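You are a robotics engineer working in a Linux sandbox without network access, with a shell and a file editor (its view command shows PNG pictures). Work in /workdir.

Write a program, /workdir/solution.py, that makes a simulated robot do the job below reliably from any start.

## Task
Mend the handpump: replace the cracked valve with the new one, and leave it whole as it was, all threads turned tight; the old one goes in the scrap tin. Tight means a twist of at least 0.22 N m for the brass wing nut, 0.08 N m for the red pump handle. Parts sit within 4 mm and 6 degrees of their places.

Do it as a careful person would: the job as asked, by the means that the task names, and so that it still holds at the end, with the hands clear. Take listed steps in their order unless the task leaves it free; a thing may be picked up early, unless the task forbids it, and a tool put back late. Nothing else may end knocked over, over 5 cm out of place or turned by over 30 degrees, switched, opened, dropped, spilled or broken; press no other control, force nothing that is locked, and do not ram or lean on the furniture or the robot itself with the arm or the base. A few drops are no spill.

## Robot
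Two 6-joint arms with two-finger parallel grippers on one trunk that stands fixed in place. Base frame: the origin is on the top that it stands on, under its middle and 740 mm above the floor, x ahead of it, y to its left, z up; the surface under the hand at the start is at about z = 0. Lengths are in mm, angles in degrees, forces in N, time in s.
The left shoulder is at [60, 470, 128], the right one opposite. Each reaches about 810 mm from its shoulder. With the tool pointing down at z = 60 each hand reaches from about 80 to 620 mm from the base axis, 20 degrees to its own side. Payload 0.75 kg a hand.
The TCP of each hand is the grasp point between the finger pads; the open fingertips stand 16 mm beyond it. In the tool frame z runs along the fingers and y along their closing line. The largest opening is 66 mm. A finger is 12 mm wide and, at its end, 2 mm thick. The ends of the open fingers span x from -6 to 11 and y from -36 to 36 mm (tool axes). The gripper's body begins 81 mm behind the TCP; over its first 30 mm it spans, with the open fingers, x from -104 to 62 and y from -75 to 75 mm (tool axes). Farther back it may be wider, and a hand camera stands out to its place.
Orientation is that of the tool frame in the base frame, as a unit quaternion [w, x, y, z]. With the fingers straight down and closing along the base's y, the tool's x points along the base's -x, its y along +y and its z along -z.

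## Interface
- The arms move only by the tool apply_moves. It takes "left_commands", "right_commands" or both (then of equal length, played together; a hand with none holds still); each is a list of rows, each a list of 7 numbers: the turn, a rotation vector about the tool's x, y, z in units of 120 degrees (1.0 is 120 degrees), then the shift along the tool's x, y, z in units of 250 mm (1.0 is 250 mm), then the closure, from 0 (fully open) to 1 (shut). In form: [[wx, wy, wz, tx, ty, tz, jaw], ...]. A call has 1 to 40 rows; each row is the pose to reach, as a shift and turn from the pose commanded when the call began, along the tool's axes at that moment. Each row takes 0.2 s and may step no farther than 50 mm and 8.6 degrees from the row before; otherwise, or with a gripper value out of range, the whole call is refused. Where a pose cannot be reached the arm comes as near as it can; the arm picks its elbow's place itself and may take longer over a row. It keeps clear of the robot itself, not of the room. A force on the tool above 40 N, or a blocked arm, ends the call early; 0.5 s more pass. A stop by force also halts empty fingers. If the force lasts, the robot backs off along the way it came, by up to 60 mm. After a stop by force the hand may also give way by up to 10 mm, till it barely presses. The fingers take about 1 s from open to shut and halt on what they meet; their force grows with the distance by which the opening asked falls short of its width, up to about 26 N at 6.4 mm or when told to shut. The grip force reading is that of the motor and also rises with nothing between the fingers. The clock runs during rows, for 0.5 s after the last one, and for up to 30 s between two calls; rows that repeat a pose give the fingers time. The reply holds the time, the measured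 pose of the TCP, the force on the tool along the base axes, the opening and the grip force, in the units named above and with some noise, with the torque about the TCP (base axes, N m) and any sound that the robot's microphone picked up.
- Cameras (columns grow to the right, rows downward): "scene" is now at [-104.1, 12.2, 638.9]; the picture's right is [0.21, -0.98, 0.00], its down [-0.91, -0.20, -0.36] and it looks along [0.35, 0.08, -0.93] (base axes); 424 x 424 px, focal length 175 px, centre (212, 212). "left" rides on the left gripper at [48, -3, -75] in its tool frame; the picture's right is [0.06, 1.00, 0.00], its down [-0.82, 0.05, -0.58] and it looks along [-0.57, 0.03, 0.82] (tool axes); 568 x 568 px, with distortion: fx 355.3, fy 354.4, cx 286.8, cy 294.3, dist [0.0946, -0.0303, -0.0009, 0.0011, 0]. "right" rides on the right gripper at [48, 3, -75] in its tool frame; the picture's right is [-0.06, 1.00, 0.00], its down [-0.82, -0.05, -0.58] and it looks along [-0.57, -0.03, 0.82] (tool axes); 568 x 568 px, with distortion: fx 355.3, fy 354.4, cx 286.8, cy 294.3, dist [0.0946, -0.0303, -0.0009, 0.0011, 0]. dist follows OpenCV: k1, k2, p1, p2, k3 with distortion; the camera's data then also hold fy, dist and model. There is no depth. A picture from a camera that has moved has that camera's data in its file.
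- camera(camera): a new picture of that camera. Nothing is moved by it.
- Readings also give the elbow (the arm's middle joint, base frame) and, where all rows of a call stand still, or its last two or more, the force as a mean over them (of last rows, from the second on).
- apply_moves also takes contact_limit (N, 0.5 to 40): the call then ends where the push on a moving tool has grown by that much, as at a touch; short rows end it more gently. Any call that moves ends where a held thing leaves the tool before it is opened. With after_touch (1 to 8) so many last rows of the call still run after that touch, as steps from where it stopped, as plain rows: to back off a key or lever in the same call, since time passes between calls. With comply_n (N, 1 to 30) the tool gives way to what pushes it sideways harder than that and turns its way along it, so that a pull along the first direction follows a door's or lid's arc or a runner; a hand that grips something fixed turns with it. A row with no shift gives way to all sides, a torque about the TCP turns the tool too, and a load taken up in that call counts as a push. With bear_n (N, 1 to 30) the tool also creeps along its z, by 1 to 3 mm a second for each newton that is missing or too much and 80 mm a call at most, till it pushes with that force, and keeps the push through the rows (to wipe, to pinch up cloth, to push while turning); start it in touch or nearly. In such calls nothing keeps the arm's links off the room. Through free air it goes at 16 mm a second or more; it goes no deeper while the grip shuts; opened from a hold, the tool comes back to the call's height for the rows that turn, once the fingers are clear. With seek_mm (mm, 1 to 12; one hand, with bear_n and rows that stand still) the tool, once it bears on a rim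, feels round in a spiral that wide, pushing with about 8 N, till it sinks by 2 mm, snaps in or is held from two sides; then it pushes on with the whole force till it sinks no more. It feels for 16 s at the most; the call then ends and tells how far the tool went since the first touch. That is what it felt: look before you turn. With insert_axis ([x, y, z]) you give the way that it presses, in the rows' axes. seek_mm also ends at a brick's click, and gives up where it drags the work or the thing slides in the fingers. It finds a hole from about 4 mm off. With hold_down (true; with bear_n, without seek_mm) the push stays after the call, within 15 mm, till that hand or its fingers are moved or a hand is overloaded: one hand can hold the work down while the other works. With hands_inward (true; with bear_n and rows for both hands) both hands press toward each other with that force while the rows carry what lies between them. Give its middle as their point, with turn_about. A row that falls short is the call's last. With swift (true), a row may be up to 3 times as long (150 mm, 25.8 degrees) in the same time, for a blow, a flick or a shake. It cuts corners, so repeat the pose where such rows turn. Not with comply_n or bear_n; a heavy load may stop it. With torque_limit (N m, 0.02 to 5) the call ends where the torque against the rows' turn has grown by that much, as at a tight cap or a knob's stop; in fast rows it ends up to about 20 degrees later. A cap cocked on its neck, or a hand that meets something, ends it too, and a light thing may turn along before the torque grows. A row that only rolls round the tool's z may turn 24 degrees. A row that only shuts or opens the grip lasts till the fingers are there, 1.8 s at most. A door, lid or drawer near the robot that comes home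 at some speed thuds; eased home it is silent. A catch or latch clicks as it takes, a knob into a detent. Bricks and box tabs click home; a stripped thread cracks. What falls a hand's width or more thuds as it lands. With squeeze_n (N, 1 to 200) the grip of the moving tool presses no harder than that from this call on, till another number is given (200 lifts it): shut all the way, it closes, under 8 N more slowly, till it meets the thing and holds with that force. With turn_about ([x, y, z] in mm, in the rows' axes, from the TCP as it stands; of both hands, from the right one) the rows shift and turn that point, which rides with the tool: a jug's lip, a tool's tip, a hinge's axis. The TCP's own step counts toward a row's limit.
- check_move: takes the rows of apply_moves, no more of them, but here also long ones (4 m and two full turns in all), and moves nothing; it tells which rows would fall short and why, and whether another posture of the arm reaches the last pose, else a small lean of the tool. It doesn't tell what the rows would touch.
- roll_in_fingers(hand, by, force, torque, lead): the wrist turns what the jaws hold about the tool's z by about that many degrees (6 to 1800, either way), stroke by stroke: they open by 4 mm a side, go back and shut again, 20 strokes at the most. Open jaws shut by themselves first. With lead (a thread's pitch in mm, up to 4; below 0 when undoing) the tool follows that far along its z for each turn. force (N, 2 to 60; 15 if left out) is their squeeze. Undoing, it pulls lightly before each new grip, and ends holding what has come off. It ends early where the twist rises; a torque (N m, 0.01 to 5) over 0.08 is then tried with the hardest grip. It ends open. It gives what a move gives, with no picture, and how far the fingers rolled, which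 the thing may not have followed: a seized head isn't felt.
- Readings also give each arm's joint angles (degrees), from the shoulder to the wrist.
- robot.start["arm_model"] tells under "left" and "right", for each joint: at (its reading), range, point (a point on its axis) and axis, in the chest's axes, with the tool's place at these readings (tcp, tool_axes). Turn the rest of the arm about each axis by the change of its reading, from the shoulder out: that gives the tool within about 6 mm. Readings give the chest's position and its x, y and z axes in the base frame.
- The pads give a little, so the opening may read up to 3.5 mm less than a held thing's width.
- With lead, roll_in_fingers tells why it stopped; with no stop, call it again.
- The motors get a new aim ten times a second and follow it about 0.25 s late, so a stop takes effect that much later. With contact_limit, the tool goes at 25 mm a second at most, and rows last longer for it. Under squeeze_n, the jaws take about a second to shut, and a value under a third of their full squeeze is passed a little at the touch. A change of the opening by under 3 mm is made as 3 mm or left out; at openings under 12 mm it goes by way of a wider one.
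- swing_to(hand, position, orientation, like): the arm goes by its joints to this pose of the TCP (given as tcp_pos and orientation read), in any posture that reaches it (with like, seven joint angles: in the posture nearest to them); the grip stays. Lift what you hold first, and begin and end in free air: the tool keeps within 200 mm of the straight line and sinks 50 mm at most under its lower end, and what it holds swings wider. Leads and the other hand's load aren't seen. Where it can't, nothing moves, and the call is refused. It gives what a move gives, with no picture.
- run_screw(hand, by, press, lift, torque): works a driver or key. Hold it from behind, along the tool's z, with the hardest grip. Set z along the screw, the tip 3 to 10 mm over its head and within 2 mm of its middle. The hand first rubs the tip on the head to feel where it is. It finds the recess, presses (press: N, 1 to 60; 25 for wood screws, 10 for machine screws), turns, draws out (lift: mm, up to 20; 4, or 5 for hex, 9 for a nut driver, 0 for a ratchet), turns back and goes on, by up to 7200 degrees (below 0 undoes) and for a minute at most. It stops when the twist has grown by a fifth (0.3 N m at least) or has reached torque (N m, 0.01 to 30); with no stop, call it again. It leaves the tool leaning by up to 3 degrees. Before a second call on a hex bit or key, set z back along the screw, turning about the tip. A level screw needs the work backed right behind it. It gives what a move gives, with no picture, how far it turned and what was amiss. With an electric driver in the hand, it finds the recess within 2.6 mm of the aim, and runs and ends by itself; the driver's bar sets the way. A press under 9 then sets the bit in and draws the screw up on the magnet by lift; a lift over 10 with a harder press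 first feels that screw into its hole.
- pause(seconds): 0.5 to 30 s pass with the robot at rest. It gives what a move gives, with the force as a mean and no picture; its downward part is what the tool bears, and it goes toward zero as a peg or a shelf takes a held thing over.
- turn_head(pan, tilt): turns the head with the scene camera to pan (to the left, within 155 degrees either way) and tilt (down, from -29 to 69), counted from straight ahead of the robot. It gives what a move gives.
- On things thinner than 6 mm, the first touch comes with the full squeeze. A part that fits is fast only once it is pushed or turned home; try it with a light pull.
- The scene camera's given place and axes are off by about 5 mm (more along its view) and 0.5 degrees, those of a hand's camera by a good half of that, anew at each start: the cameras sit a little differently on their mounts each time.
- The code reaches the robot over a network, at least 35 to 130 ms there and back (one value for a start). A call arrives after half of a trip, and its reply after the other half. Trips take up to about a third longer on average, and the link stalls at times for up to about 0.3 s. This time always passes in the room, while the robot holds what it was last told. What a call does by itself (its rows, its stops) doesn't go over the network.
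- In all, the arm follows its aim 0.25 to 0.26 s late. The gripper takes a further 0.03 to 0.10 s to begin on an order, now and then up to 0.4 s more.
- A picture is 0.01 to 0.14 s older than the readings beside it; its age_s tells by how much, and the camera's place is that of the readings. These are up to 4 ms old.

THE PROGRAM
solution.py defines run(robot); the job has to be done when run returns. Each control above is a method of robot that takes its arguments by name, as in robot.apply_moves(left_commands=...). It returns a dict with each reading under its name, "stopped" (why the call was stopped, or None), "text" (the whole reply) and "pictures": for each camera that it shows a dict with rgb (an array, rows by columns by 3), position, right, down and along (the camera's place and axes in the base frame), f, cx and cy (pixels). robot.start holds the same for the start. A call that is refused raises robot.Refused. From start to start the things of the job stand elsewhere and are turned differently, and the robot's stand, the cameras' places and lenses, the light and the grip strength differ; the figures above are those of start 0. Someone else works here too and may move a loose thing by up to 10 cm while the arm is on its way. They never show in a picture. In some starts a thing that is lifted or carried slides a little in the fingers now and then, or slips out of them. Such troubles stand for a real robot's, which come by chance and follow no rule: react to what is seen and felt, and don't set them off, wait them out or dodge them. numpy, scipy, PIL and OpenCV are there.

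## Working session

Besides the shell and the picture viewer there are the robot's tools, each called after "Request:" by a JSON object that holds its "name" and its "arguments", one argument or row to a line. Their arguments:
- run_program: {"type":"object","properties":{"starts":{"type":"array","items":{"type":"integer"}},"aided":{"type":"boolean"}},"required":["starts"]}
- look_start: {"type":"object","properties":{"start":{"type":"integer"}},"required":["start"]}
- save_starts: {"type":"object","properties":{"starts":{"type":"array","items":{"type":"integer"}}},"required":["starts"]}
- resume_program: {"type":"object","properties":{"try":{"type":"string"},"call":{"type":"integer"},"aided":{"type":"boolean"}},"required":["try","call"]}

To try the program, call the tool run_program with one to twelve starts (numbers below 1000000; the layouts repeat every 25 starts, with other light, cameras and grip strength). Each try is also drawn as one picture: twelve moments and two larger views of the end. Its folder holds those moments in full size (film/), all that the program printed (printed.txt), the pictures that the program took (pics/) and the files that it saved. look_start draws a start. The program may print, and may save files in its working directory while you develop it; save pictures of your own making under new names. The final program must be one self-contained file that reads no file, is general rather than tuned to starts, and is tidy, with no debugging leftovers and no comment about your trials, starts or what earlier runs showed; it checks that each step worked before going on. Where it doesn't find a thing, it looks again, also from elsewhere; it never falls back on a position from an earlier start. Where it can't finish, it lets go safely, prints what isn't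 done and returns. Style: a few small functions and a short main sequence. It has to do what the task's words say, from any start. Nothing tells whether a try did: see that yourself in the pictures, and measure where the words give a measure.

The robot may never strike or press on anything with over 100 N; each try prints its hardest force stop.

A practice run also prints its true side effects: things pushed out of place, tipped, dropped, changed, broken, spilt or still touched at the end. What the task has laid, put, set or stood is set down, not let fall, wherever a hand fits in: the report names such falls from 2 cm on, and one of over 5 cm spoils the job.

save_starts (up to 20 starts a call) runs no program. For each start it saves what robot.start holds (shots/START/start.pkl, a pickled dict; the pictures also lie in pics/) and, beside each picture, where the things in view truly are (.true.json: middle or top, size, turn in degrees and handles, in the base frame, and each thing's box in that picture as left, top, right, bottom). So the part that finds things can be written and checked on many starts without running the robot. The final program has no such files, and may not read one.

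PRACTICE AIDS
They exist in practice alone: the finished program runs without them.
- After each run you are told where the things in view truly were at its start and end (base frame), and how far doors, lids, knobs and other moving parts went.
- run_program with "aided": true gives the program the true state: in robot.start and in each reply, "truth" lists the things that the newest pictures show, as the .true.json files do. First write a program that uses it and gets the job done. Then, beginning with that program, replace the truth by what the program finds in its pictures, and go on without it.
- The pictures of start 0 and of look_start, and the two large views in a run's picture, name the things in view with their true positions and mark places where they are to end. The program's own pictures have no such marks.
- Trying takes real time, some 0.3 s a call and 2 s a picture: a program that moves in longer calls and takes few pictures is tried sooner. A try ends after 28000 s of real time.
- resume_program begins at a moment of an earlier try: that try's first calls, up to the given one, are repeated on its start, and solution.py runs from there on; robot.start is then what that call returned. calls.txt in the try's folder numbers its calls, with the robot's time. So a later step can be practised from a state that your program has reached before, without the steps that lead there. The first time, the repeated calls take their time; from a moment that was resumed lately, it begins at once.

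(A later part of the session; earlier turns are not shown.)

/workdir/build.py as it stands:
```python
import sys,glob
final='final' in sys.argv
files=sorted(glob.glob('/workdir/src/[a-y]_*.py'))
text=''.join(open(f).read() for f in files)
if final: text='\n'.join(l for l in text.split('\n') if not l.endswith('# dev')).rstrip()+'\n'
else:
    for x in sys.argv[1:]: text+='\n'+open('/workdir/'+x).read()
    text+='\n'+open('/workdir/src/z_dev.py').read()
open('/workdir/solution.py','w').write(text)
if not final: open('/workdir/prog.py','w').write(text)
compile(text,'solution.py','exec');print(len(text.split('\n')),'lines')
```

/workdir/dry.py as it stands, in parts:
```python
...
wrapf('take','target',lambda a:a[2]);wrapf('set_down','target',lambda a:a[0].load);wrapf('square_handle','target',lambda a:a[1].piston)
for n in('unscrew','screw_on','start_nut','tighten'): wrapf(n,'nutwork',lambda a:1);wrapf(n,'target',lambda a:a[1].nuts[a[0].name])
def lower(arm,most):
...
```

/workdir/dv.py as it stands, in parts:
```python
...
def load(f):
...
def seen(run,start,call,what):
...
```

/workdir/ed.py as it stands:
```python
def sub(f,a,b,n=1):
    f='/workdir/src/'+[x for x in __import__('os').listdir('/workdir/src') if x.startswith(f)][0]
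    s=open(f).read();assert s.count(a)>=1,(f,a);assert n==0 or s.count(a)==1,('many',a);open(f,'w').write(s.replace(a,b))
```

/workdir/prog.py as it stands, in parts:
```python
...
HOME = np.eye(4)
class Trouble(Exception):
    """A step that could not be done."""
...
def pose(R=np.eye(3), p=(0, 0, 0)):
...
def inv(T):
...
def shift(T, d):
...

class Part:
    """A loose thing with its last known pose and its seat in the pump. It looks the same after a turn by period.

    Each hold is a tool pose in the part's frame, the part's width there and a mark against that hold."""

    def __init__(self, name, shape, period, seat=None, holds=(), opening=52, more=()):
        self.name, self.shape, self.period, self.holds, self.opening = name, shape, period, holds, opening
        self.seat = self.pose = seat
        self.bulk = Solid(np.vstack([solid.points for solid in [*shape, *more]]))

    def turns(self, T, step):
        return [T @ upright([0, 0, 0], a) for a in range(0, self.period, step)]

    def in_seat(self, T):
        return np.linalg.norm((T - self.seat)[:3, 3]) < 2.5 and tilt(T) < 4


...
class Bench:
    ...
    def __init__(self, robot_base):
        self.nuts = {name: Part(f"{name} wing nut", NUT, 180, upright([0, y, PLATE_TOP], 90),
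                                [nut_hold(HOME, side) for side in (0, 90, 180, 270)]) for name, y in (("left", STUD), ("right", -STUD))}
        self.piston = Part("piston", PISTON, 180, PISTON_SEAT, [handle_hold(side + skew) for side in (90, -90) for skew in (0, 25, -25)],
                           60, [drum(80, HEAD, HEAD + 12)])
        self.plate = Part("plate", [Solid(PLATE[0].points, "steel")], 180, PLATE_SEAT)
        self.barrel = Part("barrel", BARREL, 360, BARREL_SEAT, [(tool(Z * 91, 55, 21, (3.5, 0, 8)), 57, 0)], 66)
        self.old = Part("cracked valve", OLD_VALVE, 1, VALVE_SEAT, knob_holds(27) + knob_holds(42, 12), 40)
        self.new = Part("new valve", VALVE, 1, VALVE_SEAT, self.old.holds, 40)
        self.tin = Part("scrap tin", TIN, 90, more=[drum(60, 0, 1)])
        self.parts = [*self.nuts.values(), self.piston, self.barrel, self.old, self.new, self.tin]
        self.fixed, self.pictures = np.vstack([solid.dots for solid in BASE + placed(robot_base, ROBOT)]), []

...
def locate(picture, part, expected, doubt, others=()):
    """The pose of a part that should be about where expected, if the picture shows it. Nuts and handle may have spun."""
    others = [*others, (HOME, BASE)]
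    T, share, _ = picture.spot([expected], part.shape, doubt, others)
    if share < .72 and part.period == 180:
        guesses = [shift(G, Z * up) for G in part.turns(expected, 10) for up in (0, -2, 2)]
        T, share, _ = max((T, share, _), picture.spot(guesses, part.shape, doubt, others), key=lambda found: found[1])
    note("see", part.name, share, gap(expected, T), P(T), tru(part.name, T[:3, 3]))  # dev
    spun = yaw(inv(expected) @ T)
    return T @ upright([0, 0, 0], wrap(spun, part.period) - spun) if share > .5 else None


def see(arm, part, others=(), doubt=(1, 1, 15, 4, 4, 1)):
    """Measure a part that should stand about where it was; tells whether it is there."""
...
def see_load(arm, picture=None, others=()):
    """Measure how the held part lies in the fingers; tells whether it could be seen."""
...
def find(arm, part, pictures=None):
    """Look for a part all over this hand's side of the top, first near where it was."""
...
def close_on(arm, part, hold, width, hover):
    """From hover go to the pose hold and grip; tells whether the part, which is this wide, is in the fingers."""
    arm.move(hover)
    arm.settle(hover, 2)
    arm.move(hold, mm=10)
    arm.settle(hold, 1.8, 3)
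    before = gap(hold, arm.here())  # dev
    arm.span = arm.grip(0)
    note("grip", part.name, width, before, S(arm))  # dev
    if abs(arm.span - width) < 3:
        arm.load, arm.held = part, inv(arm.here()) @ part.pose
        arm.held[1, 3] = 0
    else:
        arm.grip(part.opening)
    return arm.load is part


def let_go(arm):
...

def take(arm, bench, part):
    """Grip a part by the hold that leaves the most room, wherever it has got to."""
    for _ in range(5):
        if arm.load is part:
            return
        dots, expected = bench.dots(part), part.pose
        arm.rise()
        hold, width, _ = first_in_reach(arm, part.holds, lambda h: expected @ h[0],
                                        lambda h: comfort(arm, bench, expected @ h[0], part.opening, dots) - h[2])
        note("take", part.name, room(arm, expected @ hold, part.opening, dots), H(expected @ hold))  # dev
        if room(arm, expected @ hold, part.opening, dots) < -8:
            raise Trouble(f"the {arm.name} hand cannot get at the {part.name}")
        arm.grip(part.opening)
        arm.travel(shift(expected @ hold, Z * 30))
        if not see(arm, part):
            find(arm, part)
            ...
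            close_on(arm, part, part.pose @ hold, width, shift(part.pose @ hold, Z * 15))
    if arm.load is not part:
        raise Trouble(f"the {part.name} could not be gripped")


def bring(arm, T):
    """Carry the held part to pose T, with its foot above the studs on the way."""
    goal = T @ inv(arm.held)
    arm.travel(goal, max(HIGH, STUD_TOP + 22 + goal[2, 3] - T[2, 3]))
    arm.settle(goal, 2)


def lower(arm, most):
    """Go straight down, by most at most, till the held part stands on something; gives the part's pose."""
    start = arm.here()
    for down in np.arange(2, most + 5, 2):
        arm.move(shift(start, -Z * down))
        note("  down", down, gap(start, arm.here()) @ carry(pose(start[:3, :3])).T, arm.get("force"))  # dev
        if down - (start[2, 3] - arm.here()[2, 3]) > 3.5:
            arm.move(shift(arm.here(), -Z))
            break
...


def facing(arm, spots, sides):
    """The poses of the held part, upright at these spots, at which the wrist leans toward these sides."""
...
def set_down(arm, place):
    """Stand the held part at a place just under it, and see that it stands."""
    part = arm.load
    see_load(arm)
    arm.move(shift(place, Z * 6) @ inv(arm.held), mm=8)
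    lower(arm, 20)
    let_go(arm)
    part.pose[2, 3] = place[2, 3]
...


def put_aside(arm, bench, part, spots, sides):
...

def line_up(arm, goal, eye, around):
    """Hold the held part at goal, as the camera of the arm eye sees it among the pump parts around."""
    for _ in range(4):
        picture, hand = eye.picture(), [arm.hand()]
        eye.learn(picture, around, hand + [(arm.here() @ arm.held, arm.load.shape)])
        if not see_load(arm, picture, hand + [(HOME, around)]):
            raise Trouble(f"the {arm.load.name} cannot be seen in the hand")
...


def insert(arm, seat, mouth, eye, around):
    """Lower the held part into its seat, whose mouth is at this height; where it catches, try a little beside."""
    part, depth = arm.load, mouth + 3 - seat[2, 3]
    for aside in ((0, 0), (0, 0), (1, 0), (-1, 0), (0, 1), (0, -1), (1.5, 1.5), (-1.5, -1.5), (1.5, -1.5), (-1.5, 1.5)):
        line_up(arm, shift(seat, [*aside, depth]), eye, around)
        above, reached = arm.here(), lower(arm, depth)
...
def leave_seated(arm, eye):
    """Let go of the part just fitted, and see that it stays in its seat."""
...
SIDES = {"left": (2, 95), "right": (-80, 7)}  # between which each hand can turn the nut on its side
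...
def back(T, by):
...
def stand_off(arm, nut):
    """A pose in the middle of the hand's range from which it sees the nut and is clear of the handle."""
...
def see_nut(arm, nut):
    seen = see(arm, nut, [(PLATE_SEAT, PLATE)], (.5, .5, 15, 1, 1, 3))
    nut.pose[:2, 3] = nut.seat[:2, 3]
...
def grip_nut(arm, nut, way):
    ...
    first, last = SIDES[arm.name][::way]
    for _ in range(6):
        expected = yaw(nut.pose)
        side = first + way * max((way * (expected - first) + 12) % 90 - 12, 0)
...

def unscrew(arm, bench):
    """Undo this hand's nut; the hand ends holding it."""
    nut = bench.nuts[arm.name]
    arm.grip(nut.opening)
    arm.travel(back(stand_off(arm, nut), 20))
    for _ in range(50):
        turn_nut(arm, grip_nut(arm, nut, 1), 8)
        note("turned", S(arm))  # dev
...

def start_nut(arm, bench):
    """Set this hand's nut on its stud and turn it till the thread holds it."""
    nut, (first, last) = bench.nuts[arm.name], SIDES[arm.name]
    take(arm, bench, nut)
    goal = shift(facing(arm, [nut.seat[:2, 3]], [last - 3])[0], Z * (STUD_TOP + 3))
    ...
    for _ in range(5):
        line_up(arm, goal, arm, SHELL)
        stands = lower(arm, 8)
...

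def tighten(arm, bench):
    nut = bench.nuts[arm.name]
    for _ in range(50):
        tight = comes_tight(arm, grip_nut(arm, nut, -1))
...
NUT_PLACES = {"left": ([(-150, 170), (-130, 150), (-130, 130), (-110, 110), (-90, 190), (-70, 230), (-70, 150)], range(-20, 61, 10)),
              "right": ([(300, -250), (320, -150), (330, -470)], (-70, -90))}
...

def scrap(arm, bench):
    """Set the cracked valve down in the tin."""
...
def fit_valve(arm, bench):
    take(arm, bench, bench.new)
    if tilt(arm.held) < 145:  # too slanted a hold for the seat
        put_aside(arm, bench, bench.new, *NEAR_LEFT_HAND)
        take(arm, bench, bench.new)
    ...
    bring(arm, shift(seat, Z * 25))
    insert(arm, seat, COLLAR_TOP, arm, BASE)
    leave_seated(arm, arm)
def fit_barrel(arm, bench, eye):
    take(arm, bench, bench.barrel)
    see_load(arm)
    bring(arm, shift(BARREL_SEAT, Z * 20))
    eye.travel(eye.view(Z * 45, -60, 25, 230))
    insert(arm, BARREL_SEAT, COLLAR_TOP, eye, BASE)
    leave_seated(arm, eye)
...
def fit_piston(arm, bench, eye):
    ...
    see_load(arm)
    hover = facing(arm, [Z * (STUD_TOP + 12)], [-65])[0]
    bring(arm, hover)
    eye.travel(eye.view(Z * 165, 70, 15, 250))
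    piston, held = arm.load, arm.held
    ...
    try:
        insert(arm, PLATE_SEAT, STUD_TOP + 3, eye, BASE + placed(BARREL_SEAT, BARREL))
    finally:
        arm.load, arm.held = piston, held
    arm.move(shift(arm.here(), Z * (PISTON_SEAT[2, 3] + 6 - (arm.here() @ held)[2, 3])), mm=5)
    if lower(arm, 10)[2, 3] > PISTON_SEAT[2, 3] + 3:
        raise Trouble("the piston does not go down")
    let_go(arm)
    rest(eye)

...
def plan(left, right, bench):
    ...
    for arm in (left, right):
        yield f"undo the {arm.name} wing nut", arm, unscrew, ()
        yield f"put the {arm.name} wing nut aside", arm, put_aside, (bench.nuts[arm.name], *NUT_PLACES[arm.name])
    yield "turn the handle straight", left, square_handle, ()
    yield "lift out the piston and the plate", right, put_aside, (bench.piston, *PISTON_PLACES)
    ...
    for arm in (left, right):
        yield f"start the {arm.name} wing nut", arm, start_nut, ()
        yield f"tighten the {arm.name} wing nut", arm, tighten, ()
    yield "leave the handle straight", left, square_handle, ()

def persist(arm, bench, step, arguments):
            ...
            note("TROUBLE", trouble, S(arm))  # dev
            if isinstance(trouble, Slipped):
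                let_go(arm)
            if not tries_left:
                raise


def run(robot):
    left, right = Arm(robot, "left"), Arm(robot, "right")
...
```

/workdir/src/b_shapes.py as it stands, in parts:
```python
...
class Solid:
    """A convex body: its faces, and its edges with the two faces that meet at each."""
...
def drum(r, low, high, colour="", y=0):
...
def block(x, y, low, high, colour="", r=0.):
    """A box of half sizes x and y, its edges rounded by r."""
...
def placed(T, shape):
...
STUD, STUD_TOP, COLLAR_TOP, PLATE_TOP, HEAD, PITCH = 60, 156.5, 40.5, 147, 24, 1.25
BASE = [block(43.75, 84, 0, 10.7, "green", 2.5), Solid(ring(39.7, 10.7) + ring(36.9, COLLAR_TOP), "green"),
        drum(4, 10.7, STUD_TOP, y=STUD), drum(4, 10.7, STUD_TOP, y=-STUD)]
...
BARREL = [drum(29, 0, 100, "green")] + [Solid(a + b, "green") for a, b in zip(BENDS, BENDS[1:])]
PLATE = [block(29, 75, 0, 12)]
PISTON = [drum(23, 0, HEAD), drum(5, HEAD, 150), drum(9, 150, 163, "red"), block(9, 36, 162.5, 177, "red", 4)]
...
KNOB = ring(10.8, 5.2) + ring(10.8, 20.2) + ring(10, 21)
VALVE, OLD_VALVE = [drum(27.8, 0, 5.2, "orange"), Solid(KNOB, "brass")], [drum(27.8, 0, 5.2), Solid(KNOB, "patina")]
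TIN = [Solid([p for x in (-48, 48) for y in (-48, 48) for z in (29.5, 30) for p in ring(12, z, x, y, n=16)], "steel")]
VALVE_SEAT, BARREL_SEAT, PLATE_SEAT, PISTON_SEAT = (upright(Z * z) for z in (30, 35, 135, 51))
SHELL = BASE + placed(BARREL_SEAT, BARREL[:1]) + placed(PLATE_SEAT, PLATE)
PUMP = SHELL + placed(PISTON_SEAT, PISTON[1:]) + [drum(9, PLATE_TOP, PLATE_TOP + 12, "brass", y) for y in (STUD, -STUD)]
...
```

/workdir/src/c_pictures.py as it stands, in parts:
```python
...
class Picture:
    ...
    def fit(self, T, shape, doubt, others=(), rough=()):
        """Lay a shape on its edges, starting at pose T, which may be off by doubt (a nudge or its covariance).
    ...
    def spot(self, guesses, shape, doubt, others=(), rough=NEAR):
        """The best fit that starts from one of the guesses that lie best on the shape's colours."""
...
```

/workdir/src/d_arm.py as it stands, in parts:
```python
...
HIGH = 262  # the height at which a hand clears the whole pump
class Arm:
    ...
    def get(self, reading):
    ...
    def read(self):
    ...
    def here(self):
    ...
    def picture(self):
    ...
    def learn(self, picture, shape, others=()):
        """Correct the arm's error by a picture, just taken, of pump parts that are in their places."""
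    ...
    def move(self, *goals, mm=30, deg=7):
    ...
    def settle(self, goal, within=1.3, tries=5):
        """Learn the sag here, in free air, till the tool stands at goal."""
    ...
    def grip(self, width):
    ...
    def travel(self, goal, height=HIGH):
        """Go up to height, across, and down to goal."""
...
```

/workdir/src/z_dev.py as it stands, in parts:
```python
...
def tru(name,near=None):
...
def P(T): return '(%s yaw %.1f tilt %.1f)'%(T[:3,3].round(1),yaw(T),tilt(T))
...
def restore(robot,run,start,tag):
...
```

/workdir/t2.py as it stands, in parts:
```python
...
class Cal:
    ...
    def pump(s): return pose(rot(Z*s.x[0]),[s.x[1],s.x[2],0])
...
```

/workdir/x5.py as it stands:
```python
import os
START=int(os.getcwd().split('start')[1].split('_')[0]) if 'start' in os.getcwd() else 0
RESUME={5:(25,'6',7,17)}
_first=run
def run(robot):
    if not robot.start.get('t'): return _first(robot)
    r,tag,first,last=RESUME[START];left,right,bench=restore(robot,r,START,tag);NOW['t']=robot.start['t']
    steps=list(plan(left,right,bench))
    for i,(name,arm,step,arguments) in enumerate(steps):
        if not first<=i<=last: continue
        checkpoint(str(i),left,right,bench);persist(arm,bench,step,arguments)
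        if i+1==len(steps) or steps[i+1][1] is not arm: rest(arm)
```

View /workdir/v/a.png

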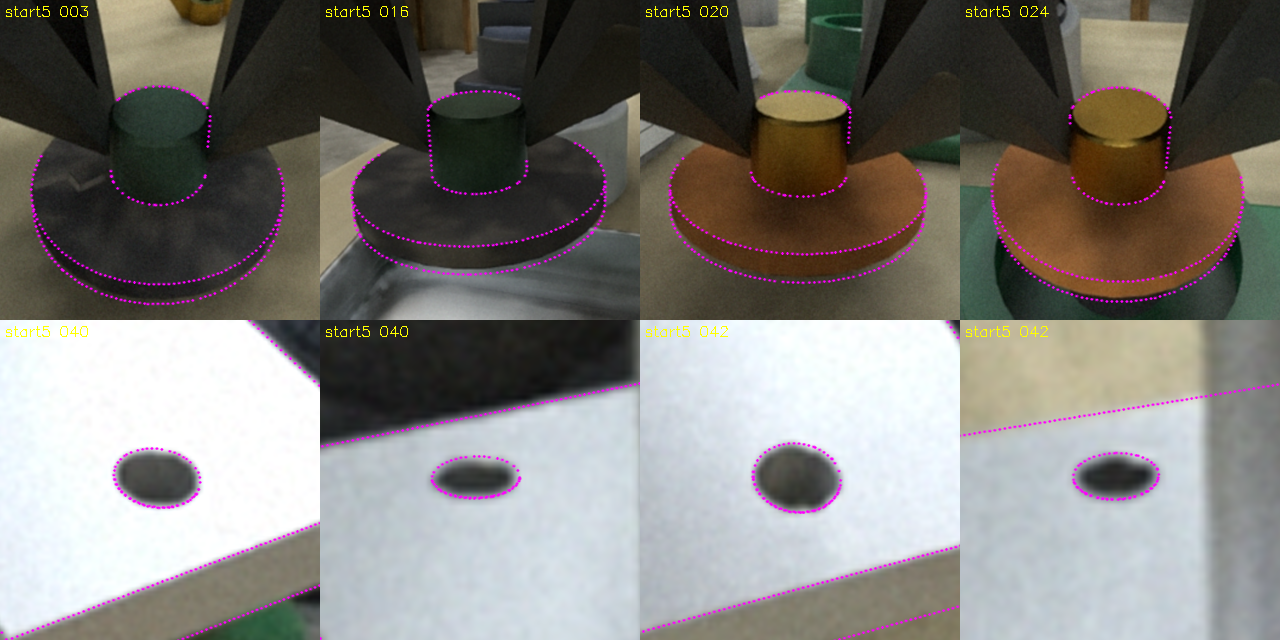

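```bash
cd /workdir; python3 - <<'E'
from ed import sub
sub('b','drum(27.8, 0, 5.2, "orange")','drum(27.8, .9, 5.2, "orange")')
sub('b','[drum(27.8, 0, 5.2), ','[drum(27.8, .9, 5.2), ')
sub('b','''PLATE = [block(29, 75, 0, 12)]''','''PLATE = [block(29, 75, 0, 12, "steel")]
HOLES = [drum(5, 11.9, 12, y=y) for y in (STUD, -STUD)]''')
sub('b','placed(PLATE_SEAT, PLATE)','placed(PLATE_SEAT, [Solid(PLATE[0].points)])')
sub('e','Part("plate", [Solid(PLATE[0].points, "steel")], 180','Part("plate", PLATE + HOLES, 180')
sub('f','''    T, share, _ = picture.spot([expected], part.shape, doubt, others)
    if share < .72 and part.period == 180:
        guesses = [shift(G, Z * up) for G in part.turns(expected, 10) for up in (0, -2, 2)]
        T, share, _ = max((T, share, _), picture.spot(guesses, part.shape, doubt, others), key=lambda found: found[1])
''','''    T, share, _ = picture.spot([expected], part.shape, doubt, others)
    guesses = [[shift(expected, Z * up)] for up in (-5, 5)]
    if part.period == 180:
        guesses.append([shift(G, Z * up) for G in part.turns(expected, 10) for up in (0, -2, 2)])
    for more in guesses if share < .8 else ():
        T, share, _ = max((T, share, _), picture.spot(more, part.shape, doubt, others), key=lambda found: found[1])
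''')
sub('g','''    for down in np.arange(2, most + 5, 2):''','''    for down in np.arange(2, most + 7, 2):''')
sub('g','''        if down - (start[2, 3] - arm.here()[2, 3]) > 3.5:''','''        if arm.get("force")[2] > 5 or down - (start[2, 3] - arm.here()[2, 3]) > 7:''')
sub('g','''((0, 0), (0, 0), (1, 0), (-1, 0), (0, 1), (0, -1), (1.5, 1.5), (-1.5, -1.5), (1.5, -1.5), (-1.5, 1.5))''','''((0, 0), (0, 0), (0, 0), (0, -1), (0, 1), (1, 0), (-1, 0), (0, 0))''')
sub('i','''    arm.move(shift(arm.here(), Z * (PISTON_SEAT[2, 3] + 6 - (arm.here() @ held)[2, 3])), mm=5)
    if lower(arm, 10)[2, 3] > PISTON_SEAT[2, 3] + 3:
        raise Trouble("the piston does not go down")
    let_go(arm)
''','''    for _ in range(2):
        lower(arm, (arm.here() @ held)[2, 3] - PISTON_SEAT[2, 3])
    leave_seated(arm, eye)
''')
E
cat > /tmp/a.py <<'E'
from dv import *
l,r,b=restore(None,28,5,'8')
for c,part in ((17,b.old),(107,b.old),(138,b.new),(170,b.new),(7,b.old),(37,b.old),(126,b.new)):
    p,T=seen(28,5,c,'valve');print(c,p.fit(T,part.shape,(4,4,8,2,2,3),[(HOME,BASE)])[1],end='; ')
for c in (256,276,320,407,413,423,437,481,506):
    p,T=seen(28,5,c,'plate');t=time.time();T2=locate(p,b.plate,T,(4,4,8,2,2,3),[(HOME,SHELL[:-1])]);NOW['truth']=p.d['truth'];print(c,P(T),P(T2),'%.2f'%p.fit(T2,b.plate.shape,(4,4,8,2,2,3))[1],tru('plate'),time.time()-t)
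E
python3 build.py x5.py; python3 /tmp/a.py
```

```text
1211 lines
17 0.892018779342723; 107 0.8106796116504854; 138 0.8817733990147784; 170 0.8525345622119815; 7 0.9090909090909091; 37 0.889273356401384; 126 0.9727272727272728; 256 ([ -1.9  -0.7 193.1] yaw 9.5 tilt 0.0) ([ -2.   -0.6 193. ] yaw 9.5 tilt 0.7) 0.94 TRUE[plate [-2, -1, 199] yaw -80.0 tilt 0 z [193.0, 206.0]] 0.050087690353393555
276 ([ -2.1   0.6 162.8] yaw 0.5 tilt 0.0) ([ -2.1   0.5 162.7] yaw 0.6 tilt 0.1) 0.93 TRUE[plate [-2, 1, 169] yaw -90.0 tilt 0 z [163.0, 176.0]] 0.04818224906921387
320 ([ -0.2   0.4 134.4] yaw 0.1 tilt 0.0) ([ -0.3   0.3 134.2] yaw 0.1 tilt 0.4) 0.82 TRUE[plate [0, 1, 141] yaw -90.0 tilt 0 z [135.0, 147.0]] 0.04853391647338867
407 ([ -0.4  -0.7 189.6] yaw 11.6 tilt 0.0) ([ -0.5  -1.  189.4] yaw 11.7 tilt 2.7) 0.66 TRUE[plate [2, -8, 197] yaw -78.0 tilt 3 z [186.0, 208.0]] 0.24436068534851074
413 ([ -0.3   0.8 162.8] yaw 0.3 tilt 0.0) ([ -0.3   0.7 162.8] yaw 0.4 tilt 0.2) 0.66 TRUE[plate [0, -8, 170] yaw -89.0 tilt 0 z [163.0, 176.0]] 0.2342529296875
423 ([  0.8  -0.  163.1] yaw 0.3 tilt 0.0) ([  1.   -2.2 163.9] yaw 0.8 tilt 3.1) 0.67 TRUE[plate [1, -8, 170] yaw -90.0 tilt 1 z [163.0, 177.0]] 0.24029874801635742
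437 ([  0.9   1.4 157.6] yaw -0.1 tilt 0.0) ([  1.4  -1.8 159.4] yaw -0.6 tilt 2.2) 0.91 TRUE[plate [1, -5, 164] yaw -91.0 tilt 1 z [156.0, 171.0]] 0.2354896068572998
481 ([ -2.9   2.5 158.5] yaw 0.1 tilt 0.0) ([ -2.3   1.2 160.8] yaw 0.6 tilt 2.3) 0.67 TRUE[plate [-3, -6, 165] yaw -90.0 tilt 0 z [159.0, 171.0]] 0.23616456985473633
506 ([  0.2   1.1 158.7] yaw -0.0 tilt 0.0) ([  0.6  -2.1 160.4] yaw -0.8 tilt 2.5) 0.89 TRUE[plate [0, -5, 164] yaw -91.0 tilt 2 z [155.0, 172.0]] 0.2383120059967041
```

```bash
cd /workdir; cat > /tmp/a.py <<'E'
from dv import *
l,r,b=restore(None,28,5,'8')
O=[(HOME,SHELL[:-1])];sh=b.plate.shape;D=(4,4,8,2,2,3)
for c in (407,413,423,437,481,506):
    p,T=seen(28,5,c,'plate');NOW['truth']=p.d['truth'];print(c,tru('plate'))
    for name,G,d in (('xyz6',[shift(T,v) for v in np.r_[np.eye(3),-np.eye(3)]*6],D),('wide',[T],(4,4,8,6,6,6)),('xyz6w',[shift(T,v) for v in np.r_[np.eye(3),-np.eye(3)]*6],(3,3,8,5,5,5))):
        t=time.time();F=max((p.spot([g],sh,d,O) for g in G),key=lambda f:f[1]);F2=p.fit(F[0],sh,d,O)
        print('   ',name,P(F[0]),'%.2f'%F[1],P(F2[0]),'%.2f'%F2[1],'%.2f s'%(time.time()-t))
E
python3 /tmp/a.py
```

```text
407 TRUE[plate [2, -8, 197] yaw -78.0 tilt 3 z [186.0, 208.0]]
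    xyz6 ([  1.2  -8.3 190.2] yaw 11.8 tilt 3.0) 0.83 ([  1.6  -8.5 190.7] yaw 12.1 tilt 3.7) 0.94 0.24 s
    wide ([ -0.5  -0.9 189.5] yaw 11.6 tilt 2.7) 0.66 ([ -0.5  -1.  189.4] yaw 11.7 tilt 2.8) 0.65 0.05 s
    xyz6w ([  1.6  -8.5 190.8] yaw 12.0 tilt 3.6) 0.93 ([  1.6  -8.5 190.8] yaw 12.1 tilt 3.7) 0.94 0.23 s
413 TRUE[plate [0, -8, 170] yaw -89.0 tilt 0 z [163.0, 176.0]]
    xyz6 ([  0.   -7.5 163.6] yaw 0.5 tilt 0.6) 0.96 ([ -0.   -7.8 163.3] yaw 0.6 tilt 0.7) 0.95 0.24 s
    wide ([  0.2  -1.  164.8] yaw 0.9 tilt 2.7) 0.66 ([  0.2  -1.1 164.7] yaw 0.9 tilt 2.8) 0.65 0.05 s
    xyz6w ([ -0.   -7.8 163.3] yaw 0.6 tilt 0.7) 0.95 ([ -0.1  -7.9 163.2] yaw 0.6 tilt 0.7) 0.95 0.23 s
423 TRUE[plate [1, -8, 170] yaw -90.0 tilt 1 z [163.0, 177.0]]
    xyz6 ([  1.   -7.9 163.5] yaw 0.4 tilt 0.9) 0.95 ([  0.9  -8.2 163.2] yaw 0.4 tilt 0.9) 0.95 0.23 s
    wide ([  0.9  -8.1 163.3] yaw 0.4 tilt 0.9) 0.95 ([  0.9  -8.3 163.1] yaw 0.4 tilt 0.9) 0.95 0.05 s
    xyz6w ([  1.   -7.9 163.4] yaw 0.4 tilt 0.9) 0.96 ([  0.9  -8.3 163.2] yaw 0.4 tilt 0.9) 0.95 0.23 s
437 TRUE[plate [1, -5, 164] yaw -91.0 tilt 1 z [156.0, 171.0]]
    xyz6 ([  0.7  -4.6 156.8] yaw -0.4 tilt 1.1) 0.91 ([  0.7  -4.6 156.7] yaw -0.4 tilt 1.1) 0.91 0.22 s
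    wide ([  1.    1.7 157.9] yaw -0.1 tilt 1.3) 0.64 ([  1.    1.7 157.9] yaw -0.1 tilt 1.3) 0.65 0.05 s
    xyz6w ([  0.8  -4.3 157.1] yaw -0.5 tilt 1.2) 0.91 ([  0.7  -4.6 156.7] yaw -0.4 tilt 1.1) 0.91 0.23 s
481 TRUE[plate [-3, -6, 165] yaw -90.0 tilt 0 z [159.0, 171.0]]
    xyz6 ([ -2.6  -5.4 159.2] yaw 0.3 tilt 0.4) 0.94 ([ -2.6  -5.6 159. ] yaw 0.3 tilt 0.4) 0.95 0.24 s
    wide ([ -2.3   0.7 160.3] yaw 0.7 tilt 2.4) 0.70 ([ -2.4   0.7 160.3] yaw 0.7 tilt 2.4) 0.69 0.05 s
    xyz6w ([ -2.7  -5.7 158.9] yaw 0.3 tilt 0.4) 0.95 ([ -2.7  -5.7 158.9] yaw 0.3 tilt 0.4) 0.94 0.24 s
506 TRUE[plate [0, -5, 164] yaw -91.0 tilt 2 z [155.0, 172.0]]
    xyz6 ([ -0.2  -5.3 157.5] yaw -0.5 tilt 1.6) 0.88 ([ -0.3  -5.5 157.3] yaw -0.5 tilt 1.6) 0.87 0.24 s
    wide ([  0.1   1.1 158.7] yaw -0.0 tilt 0.7) 0.64 ([  0.1   1.1 158.6] yaw 0.0 tilt 0.8) 0.64 0.05 s
    xyz6w ([ -0.1  -5.  157.7] yaw -0.6 tilt 1.6) 0.89 ([ -0.3  -5.5 157.2] yaw -0.5 tilt 1.6) 0.88 0.24 s
```

```bash
cd /workdir; python3 - <<'E'
from ed import sub
sub('f','''    T, share, _ = picture.spot([expected], part.shape, doubt, others)
    guesses = [[shift(expected, Z * up)] for up in (-5, 5)]
    if part.period == 180:
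        guesses.append([shift(G, Z * up) for G in part.turns(expected, 10) for up in (0, -2, 2)])
    for more in guesses if share < .8 else ():
        T, share, _ = max((T, share, _), picture.spot(more, part.shape, doubt, others), key=lambda found: found[1])
''','''    T, share, _ = picture.spot([expected], part.shape, doubt, others)
    spins = [shift(G, Z * up) for G in part.turns(expected, 10) for up in (0, -2, 2)] if part.period == 180 else []
    for guesses in spins, *([shift(expected, d)] for d in np.r_[np.eye(3), -np.eye(3)] * doubt[3:] * 3):
        if share < .8:
            other, its_share, _ = picture.spot(guesses, part.shape, doubt, others)
            if its_share > share + .06:
                T, share = other, its_share
''')
sub('i','''    see_load(arm)
    hover = facing(arm, [Z * (STUD_TOP + 12)], [-65])[0]
    bring(arm, hover)
''','''    hover = facing(arm, [Z * (STUD_TOP + 12)], [-65])[0]
    bring(arm, hover)
''')
sub('g','''    goal = T @ inv(arm.held)
    arm.travel(goal, max(HIGH, STUD_TOP + 22 + goal[2, 3] - T[2, 3]))
    arm.settle(goal, 2)
''','''    goal = T @ inv(arm.held)
    arm.travel(goal, max(HIGH, STUD_TOP + 22 + goal[2, 3] - T[2, 3]))
    arm.settle(goal, 2)
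    see_load(arm)
''')
sub('g','''        arm.held[1, 3] = 0
''','''        arm.held[1, 3] = 0
''')
sub('g','''        if arm.load is part:
            return
''','''        if arm.load is part:
            return see_load(arm)
''')
sub('g','''    for _ in range(5):
        if arm.load is part:''','''    for _ in range(6):
        if arm.load is part:''')
sub('g','''    if arm.load is not part:
        raise Trouble(f"the {part.name} could not be gripped")''','''    raise Trouble(f"the {part.name} could not be gripped")''')
sub('g','''    part = arm.load
    see_load(arm)
    arm.move(shift(place''','''    part = arm.load
    arm.move(shift(place''')
sub('g','''    take(arm, bench, part)
    see_load(arm)
''','''    take(arm, bench, part)
''')
sub('h','''    see_load(arm)
    bring(''','''    bring(''')
sub('i','''        take(arm, bench, bench.new)
    see_load(arm)
''','''        take(arm, bench, bench.new)
''')
sub('i','''    take(arm, bench, bench.barrel)
    see_load(arm)
''','''    take(arm, bench, bench.barrel)
''')
E
sed -i "s/^RESUME=.*/RESUME={5:(28,'11',11,17)}/" x5.py; python3 build.py x5.py; grep -n "CHECKPOINT 11" runs/028_start5/log.txt; sed -n '668,671p' runs/028_start5/calls.txt
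```

```text
1206 lines
165: 924.7 c239 CHECKPOINT 11
668 923.9 s apply_moves
669 924.7 s apply_moves
670 924.8 s check_move
671 926.1 s apply_moves
```

Request:
{"name": "resume_program", "arguments": {
  "try": "028_start5",
  "call": 669,
  "aided": true
}}

```text
start 5: the program ran to its end; ended at 1265 s after 377 calls; force stops 0; side effects: cis barrel is still touched; picture: runs/029_start5/film.png
truly, at the start (base frame, mm): new valve middle [7.0, 229.0, 11.0], turned -55.0 degrees; pump barrel middle [105.0, 80.0, 85.0], turned -90.0 degrees; pump piston middle [130.0, 80.0, 130.0], turned -90.0 degrees; pump head plate middle [130.0, 80.0, 141.0], turned -90.0 degrees; brass wing nut middle [130.0, 140.0, 158.0], turned -90.0 degrees; brass wing nut middle [130.0, 20.0, 158.0], turned -90.0 degrees; red pump handle middle [130.0, 80.0, 215.0], turned -90.0 degrees; cis scrap top [49.0, -147.0, 4.0], turned -77.0 degrees; leaflet middle [302.0, 281.0, 133.0], turned -92.0 degrees; press ring middle [280.0, -160.0, 18.0], turned -98.0 degrees
truly, at the end (base frame, mm): new valve middle [7.0, 229.0, 11.0], turned -55.0 degrees; pump barrel middle [89.0, 49.0, 48.0], turned -33.0 degrees; pump piston middle [135.0, 88.0, 181.0], turned -84.0 degrees; pump head plate middle [131.0, 81.0, 138.0], turned -90.0 degrees; brass wing nut middle [60.0, 311.0, 12.0], turned 163.0 degrees; brass wing nut middle [431.0, -169.0, 12.0], turned -109.0 degrees; red pump handle middle [140.0, 102.0, 264.0], turned -84.0 degrees; cracked valve middle [51.0, -148.0, 15.0], turned 109.0 degrees; cis scrap top [49.0, -147.0, 4.0], turned -77.0 degrees; leaflet middle [302.0, 281.0, 133.0], turned -92.0 degrees; scrap tin middle [49.0, -147.0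, 15.0], turned -77.0 degrees; press ring middle [280.0, -160.0, 18.0], turned -98.0 degrees
<run_path>.Trouble: the piston is not in its seat
t 1265.1
```

```bash
cd /workdir; tail -1 runs/029_start5/log.txt; ./lg 29 5 "CHECK|take|grip|TROUBLE|STOP|insert|see|learn" 190 | head -50; wc -l runs/029_start5/calls.txt; sed -n '665,675p' runs/029_start5/calls.txt
```

```text
1265.1 c377 END real 628.84
929.0 c0 CHECKPOINT 11
929.0 c1 take piston 22 p[270.3 -378.6 174. ] side -65 lean 55
933.6 c5 see piston 0.94 [0.26 -0.02 -0.13 -0.12 -0.1 -0.31] ([269. -376.1 -1.7] yaw 24.6 t0.3) T[piston [271, -378, 80] yaw -65.0 t0 z [0.0, 159.0]]
938.8 c10 grip piston 17.20 [-0.02 0.05 -0.02 0.78 -0.75 0.14] p[271.5 -378.3 172.6] side -65 lean 55 F[-2.6, -1.1, 0.3] M[0.06, -0.08, 0.0] w17.0/32.7
938.8 c11 see piston 0.91 [-1.31 0.84 0.24 -1.89 -3.5 -0.47] ([269.7 -379.7 -2.1] yaw 24.8 t1.6) T[piston [271, -378, 80] yaw -65.0 t1 z [0.0, 160.0]]
952.4 c17 see piston 0.87 [0.57 -0.28 0.24 0.73 0.37 0.46] ([0.9 0.5 169.3] yaw 25.9 t0.7) T[piston [-2, 0, 249] yaw -64.0 t2 z [169.0, 329.0]]
955.5 c20 learn left 0.71 [0.16 -0.14 0.09 -0.11 0.24 0.26]
955.5 c20 see plate 0.94 [0.44 0.35 9.67 -3.12 1.25 -0.18] ([-2.3 2.1 194.7] yaw 9.7 t1.4) T[plate [-2, 2, 201] yaw -80.0 t2 z [193.0, 209.0]]
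958.7 c23 learn left 0.65 [0.08 -0.18 0.04 0.13 0.12 0.22]
958.7 c23 see plate 0.86 [0.02 -0.38 -0.11 0.55 -1.08 -0.39] ([-0. -1.5 161.7] yaw -0.3 t0.2) T[plate [0, -2, 168] yaw -90.0 t0 z [162.0, 174.0]]
966.5 c33 learn left 0.67 [-0. -0.13 -0.03 0.07 -0.16 0.24]
966.5 c33 see plate 0.91 [0.12 0.12 -0.06 0.14 0.65 -0.04] ([-0.5 1.6 163.2] yaw 0.1 t0.4) T[plate [0, 2, 170] yaw -90.0 t1 z [163.0, 177.0]]
971.9 c40 learn left 0.70 [0.14 -0.07 0.08 -0.08 0.17 0.19]
971.9 c40 see plate 0.90 [0.26 -0.05 -0.01 -0.36 0.5 -0.35] ([-0.1 1.2 162.5] yaw -0.1 t0.4) T[plate [0, 1, 170] yaw -90.0 t0 z [163.0, 176.0]]
991.3 c64 see plate 0.58 [3.37 -3.71 178.72 0.96 -1.34 2.5 ] ([1.2 1.1 144.7] yaw 177.9 t4.0) T[plate [2, -1, 152] yaw -92.0 t11 z [131.0, 172.0]]
991.3 c64 insert plate (0, 0) ([0.3 2.5 142.2] yaw -0.8 t0.8) T[plate [2, -1, 152] yaw -92.0 t11 z [131.0, 172.0]]
993.4 c66 learn left 0.70 [0.16 -0.12 0.06 0.01 0.31 0.21]
993.4 c66 see plate 0.80 [-0.73 -0.33 -0.35 0.83 -1.27 0.26] ([1.9 -3.6 162.1] yaw -1.2 t1.1) T[plate [2, -3, 169] yaw -91.0 t1 z [162.0, 176.0]]
1001.4 c76 learn left 0.70 [0.12 -0.07 0.02 0.05 0.2 0.17]
1001.4 c76 see plate 0.90 [-0.01 -0.28 0.07 0.17 0.21 0.11] ([-0.7 -0. 162.2] yaw 0.1 t0.1) T[plate [0, 0, 169] yaw -90.0 t0 z [163.0, 175.0]]
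1009.2 c86 learn left 0.64 [0.03 -0.09 0.02 -0.02 0.13 0.21]
1009.2 c86 see plate 0.87 [-0.01 -0.01 0.04 0.51 -0.21 0.02] ([0.2 -0.9 161.9] yaw 0.0 t0.2) T[plate [0, -1, 169] yaw -90.0 t0 z [162.0, 175.0]]
1015.7 c94 learn left 0.74 [0.05 -0.17 0.06 -0.06 0.07 0.25]
1015.7 c94 see plate 0.90 [0.02 0.06 0.01 -0.25 0.07 0.07] ([-0.5 0.2 162.3] yaw -0.0 t0.1) T[plate [0, 1, 169] yaw -90.0 t0 z [163.0, 176.0]]
1030.3 c112 see plate 0.79 [0.34 0.06 -0.13 0.53 0.95 -3.44] ([0.7 1.2 131.6] yaw -0.1 t0.3) T[plate [1, 1, 137] yaw -90.0 t0 z [131.0, 144.0]]
1030.3 c112 insert plate (0, 0) ([0.1 0.2 135. ] yaw 0.1 t0.2) T[plate [1, 1, 137] yaw -90.0 t0 z [131.0, 144.0]]
1033.0 c114 learn left 0.74 [0.03 -0.12 0.05 0.12 -0.05 0.27]
1033.0 c114 see plate 0.87 [0.02 -0.07 0.02 0.22 -0.04 -0.13] ([1.5 -0.5 166.2] yaw -0.3 t0.4) T[plate [2, 0, 173] yaw -90.0 t0 z [167.0, 179.0]]
1034.2 c116 learn left 0.69 [0.04 -0.16 0.06 0.17 -0. 0.21]
1034.2 c116 see plate 0.87 [0.04 0.09 -0.02 -0.12 0.18 -0.07] ([-0.5 0.1 162.1] yaw -0.1 t0.2) T[plate [0, 1, 169] yaw -90.0 t0 z [163.0, 175.0]]
1048.9 c134 see plate 0.77 [0.08 -0.07 0.08 0.7 -0.65 -2.2 ] ([1.3 -0.4 132.8] yaw -0.1 t0.1) T[plate [1, -1, 138] yaw -90.0 t0 z [132.0, 144.0]]
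1048.9 c134 insert plate (0, 0) ([0.6 0.3 135. ] yaw -0.2 t0.1) T[plate [1, -1, 138] yaw -90.0 t0 z [132.0, 144.0]]
1051.6 c136 learn left 0.71 [0.09 -0.1 0.04 0.16 -0.09 0.37]
1051.6 c136 see plate 0.92 [0.11 -0.08 0.69 0.5 -0.96 0.61] ([0.7 -2. 165.8] yaw 0.5 t0.3) T[plate [1, -2, 172] yaw -90.0 t0 z [166.0, 178.0]]
1059.6 c146 learn left 0.69 [0.02 -0.21 0.07 0.1 0.04 0.17]
1059.6 c146 see plate 0.93 [-0. -0.14 -0.11 -0.12 -0.06 -0.13] ([0.4 -0.5 163.2] yaw 0.1 t0.5) T[plate [0, 0, 170] yaw -90.0 t0 z [163.0, 176.0]]
1074.1 c164 see plate 0.81 [0.45 0.04 -0.21 0.05 1.14 -2.48] ([-0.8 1.5 132.5] yaw 0.2 t0.9) T[plate [-1, 1, 138] yaw -90.0 t1 z [131.0, 145.0]]
1074.1 c164 insert plate (0, -1) ([-0.8 0.3 135. ] yaw 0.4 t0.5) T[plate [-1, 1, 138] yaw -90.0 t1 z [131.0, 145.0]]
1076.5 c166 learn left 0.71 [0.1 -0.06 0.03 -0.06 0.19 0.21]
1076.5 c166 see plate 0.92 [0.18 0.11 0.15 -0.54 0.41 -0.54] ([0.3 -0.4 165.3] yaw 0.3 t0.6) T[plate [0, 0, 172] yaw -90.0 t1 z [165.0, 179.0]]
1082.8 c174 learn left 0.69 [0.1 -0.11 0.02 -0.09 0.22 0.14]
1082.8 c174 see plate 0.89 [0.02 -0.03 -0.12 0.01 -0.25 -0.38] ([0.4 0.1 162. ] yaw -0.1 t0.2) T[plate [0, 0, 169] yaw -90.0 t0 z [162.0, 175.0]]
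1089.8 c183 learn left 0.67 [0.08 -0.07 0.01 -0.14 0.19 0.22]
1089.8 c183 see plate 0.90 [0.1 0.19 0.09 -0.08 0.36 0.46] ([-0.8 1.5 163.1] yaw 0.2 t0.4) T[plate [0, 2, 170] yaw -90.0 t0 z [163.0, 177.0]]
1097.6 c193 learn left 0.70 [0.09 -0.08 0.02 -0.1 0.18 0.15]
1097.6 c193 see plate 0.86 [0.03 -0.04 0. 0.37 0.07 0.04] ([-0.2 -1.1 161. ] yaw 0.1 t0.5) T[plate [0, -1, 168] yaw -90.0 t0 z [161.0, 174.0]]
1119.6 c220 see plate 0.79 [0.03 0.19 -0.52 0.73 -0.52 -1.37] ([-0.7 1.4 133.6] yaw -0.2 t0.5) T[plate [0, 1, 140] yaw -90.0 t0 z [133.0, 146.0]]
1119.6 c220 insert plate (0, 1) ([-1.4 1.9 135. ] yaw 0.3 t0.3) T[plate [0, 1, 140] yaw -90.0 t0 z [133.0, 146.0]]
1132.4 c235 see piston 0.45 [-0.03 0.84 -2.82 4. 0.5 -0.36] ([1.6 12.1 103. ] yaw 13.0 t0.8) T[piston [2, 8, 181] yaw -79.0 t10 z [97.0, 264.0]]
1132.4 c235 TROUBLE the piston is not in its seat p[1.8 3.7 277.9] side -74 lean 58 F[-0.4, -0.3, -0.5] w59.5/0.1
1046 runs/029_start5/calls.txt
665 919.2 s apply_moves
666 922.9 s apply_moves
667 925.3 s apply_moves
668 928.1 s apply_moves
669 929.0 s apply_moves
670 929.1 s check_move
671 930.2 s apply_moves
672 932.2 s apply_moves
673 933.6 s apply_moves
674 933.8 s camera
675 934.7 s apply_moves
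```

```bash
cd /workdir; python3 - <<'E'
from ed import sub
sub('b','''SHELL = BASE + placed(BARREL_SEAT, BARREL[:1]) + placed''','''BODY = BASE + placed(BARREL_SEAT, BARREL[:1])
SHELL = BODY + placed''')
sub('e','''class Part:
    """A loose thing with its last known pose and its seat in the pump. It looks the same after a turn by period.

    Each hold is a tool pose in the part's frame, the part's width there and a mark against that hold."""

    def __init__(self, name, shape, period, seat=None, holds=(), opening=52, more=()):
        self.name, self.shape, self.period, self.holds, self.opening = name, shape, period, holds, opening
        self.seat = self.pose = seat
''','''class Part:
    """A loose thing with its last known pose, and its seat among the pump parts around. It looks the same after a
    turn by period. Each hold is a tool pose in the part's frame, the part's width there and a mark against that hold."""

    def __init__(self, name, shape, period, seat=None, around=BASE, holds=(), opening=52, more=()):
        self.name, self.shape, self.period, self.holds, self.opening = name, shape, period, holds, opening
        self.seat, self.pose, self.around = seat, seat, around
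''')
sub('e','''    def in_seat(self, T):''','''    def over_seat(self):
        return np.linalg.norm((self.pose - self.seat)[:2, 3]) < 10

    def in_seat(self, T):''')
sub('e','PLATE_TOP], 90),','PLATE_TOP], 90), SHELL,')
sub('e','180, PISTON_SEAT, [','180, PISTON_SEAT, SHELL, [')
sub('e','180, PLATE_SEAT)','180, PLATE_SEAT, BODY)')
sub('e','360, BARREL_SEAT, [','360, BARREL_SEAT, BASE, [')
sub('e','OLD_VALVE, 1, VALVE_SEAT, ','OLD_VALVE, 1, VALVE_SEAT, BASE, ')
sub('e','VALVE, 1, VALVE_SEAT, self.old','VALVE, 1, VALVE_SEAT, BASE, self.old')
sub('f','(HOME, BASE)]','(HOME, part.around)]')
sub('g','''def line_up(arm, goal, eye, around):
    """Hold the held part at goal, as the camera of the arm eye sees it among the pump parts around."""''','''def line_up(arm, goal, eye):
    """Hold the held part at goal, as the camera of the arm eye sees it among the pump parts around its seat."""''')
sub('g','eye.learn(picture, around, ','eye.learn(picture, arm.load.around, ')
sub('g','hand + [(HOME, around)]','hand')
sub('g','def insert(arm, seat, mouth, eye, around)','def insert(arm, seat, mouth, eye)')
sub('g','depth]), eye, around)','depth]), eye)')
sub('h','line_up(arm, goal, arm, SHELL)','line_up(arm, goal, arm)')
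sub('h','see(arm, nut, [(PLATE_SEAT, PLATE)], (.5','see(arm, nut, doubt=(.5')
sub('i','COLLAR_TOP, arm, BASE)','COLLAR_TOP, arm)')
sub('i','COLLAR_TOP, eye, BASE)','COLLAR_TOP, eye)')
sub('i','STUD_TOP + 3, eye, BASE + placed(BARREL_SEAT, BARREL))','STUD_TOP + 3, eye)')
sub('h','''def unscrew(arm, bench):
    """Undo this hand's nut; the hand ends holding it."""
    nut = bench.nuts[arm.name]
    arm.grip(nut.opening)
    arm.travel(back(stand_off(arm, nut), 20))
    for _ in range(50):
''','''def on_stud(arm, nut):
    """Go and see whether a nut that should be on its stud is there; if not, find it."""
    if arm.load or not nut.over_seat():
        return False
    arm.grip(nut.opening)
    arm.travel(back(stand_off(arm, nut), 20))
    if see_nut(arm, nut):
        return True
    find(arm, nut)
    return False


def unscrew(arm, nut):
    """Undo a nut; the hand ends holding it."""
    for _ in range(50):
''')
sub('h','''def start_nut(arm, bench):
    """Set this hand's nut on its stud and turn it till the thread holds it."""
    nut, (first, last) = bench.nuts[arm.name], SIDES[arm.name]
''','''def start_nut(arm, bench, nut):
    """Set a nut on its stud and turn it till the thread holds it."""
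    first, last = SIDES[arm.name]
''')
sub('h','''def tighten(arm, bench):
    nut = bench.nuts[arm.name]
''','''def tighten(arm, nut):
''')
sub('i','''def scrap(arm, bench):''','''def remove_nut(arm, bench):
    nut = bench.nuts[arm.name]
    if on_stud(arm, nut):
        unscrew(arm, nut)
    put_aside(arm, bench, nut, *NUT_PLACES[arm.name])


def fit_nut(arm, bench):
    nut = bench.nuts[arm.name]
    if not on_stud(arm, nut):
        start_nut(arm, bench, nut)
    tighten(arm, nut)


def scrap(arm, bench):''')
sub('i','''        yield f"undo the {arm.name} wing nut", arm, unscrew, ()
        yield f"put the {arm.name} wing nut aside", arm, put_aside, (bench.nuts[arm.name], *NUT_PLACES[arm.name])
''','''        yield f"take off the {arm.name} wing nut", arm, remove_nut, ()
''')
sub('i','''        yield f"start the {arm.name} wing nut", arm, start_nut, ()
        yield f"tighten the {arm.name} wing nut", arm, tighten, ()
''','''        yield f"screw the {arm.name} wing nut on tight", arm, fit_nut, ()
''')
sub('i','''            if isinstance(trouble, Slipped):
                let_go(arm)
''','''            if isinstance(trouble, Slipped):
                part = arm.load
                let_go(arm)
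                part.pose[2, 3] = min(part.pose[2, 3], part.seat[2, 3] + 7 * ("nut" in part.name)) if part.over_seat() else 0
            elif arm.load and "nut" in arm.load.name and (arm.here() @ arm.held)[2, 3] < STUD_TOP - 1 < (arm.here() @ arm.held)[2, 3] + 15:
                let_go(arm)
''')
s=open('/workdir/dry.py').read()
s=s.replace("for n in('unscrew','screw_on','start_nut','tighten')","for n in('remove_nut','fit_nut')")
open('/workdir/dry.py','w').write(s)
E
python3 build.py x5.py;  python3 dry.py 3 2>&1 | tail -40 | cut -c1-110 | head -12
```

```text
1233 lines
3 rows 3482
l look_out/travel/fol  | limit 7 s3 [-2, 179, 262] [75, -23, 107, -4, 100, -45]
l close_on/close_on/fol left wing nut | piston 7 s3 [4, 60, 177] 
l unscrew/grip_nut/fol left wing nut | piston 11 s3 [11, 61, 184] 
l unscrew/turn_nut/fol left wing nut | piston 12 s3 [4, 61, 177] 
r close_on/close_on/fol right wing nut | limit 11 s3 [1, -64, 177] [74, 3, 109, 41, 29, -56]
r unscrew/turn_nut/fol right wing nut | piston -0 s3 [4, -60, 178] 
r unscrew/grip_nut/fol right wing nut | piston 3 s3 [11, -59, 184] 
r close_on/close_on/fol right wing nut | piston 1 s3 [4, -60, 173] 
r remove_nut/unscrew/fol right wing nut | piston 7 s3 [7, -61, 177] 
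l close_on/close_on/fol barrel | studs 9 s3 [0, 0, 135] 
l take/travel/fol cracked valve | studs 7 s3 [2, 0, 85] 
```

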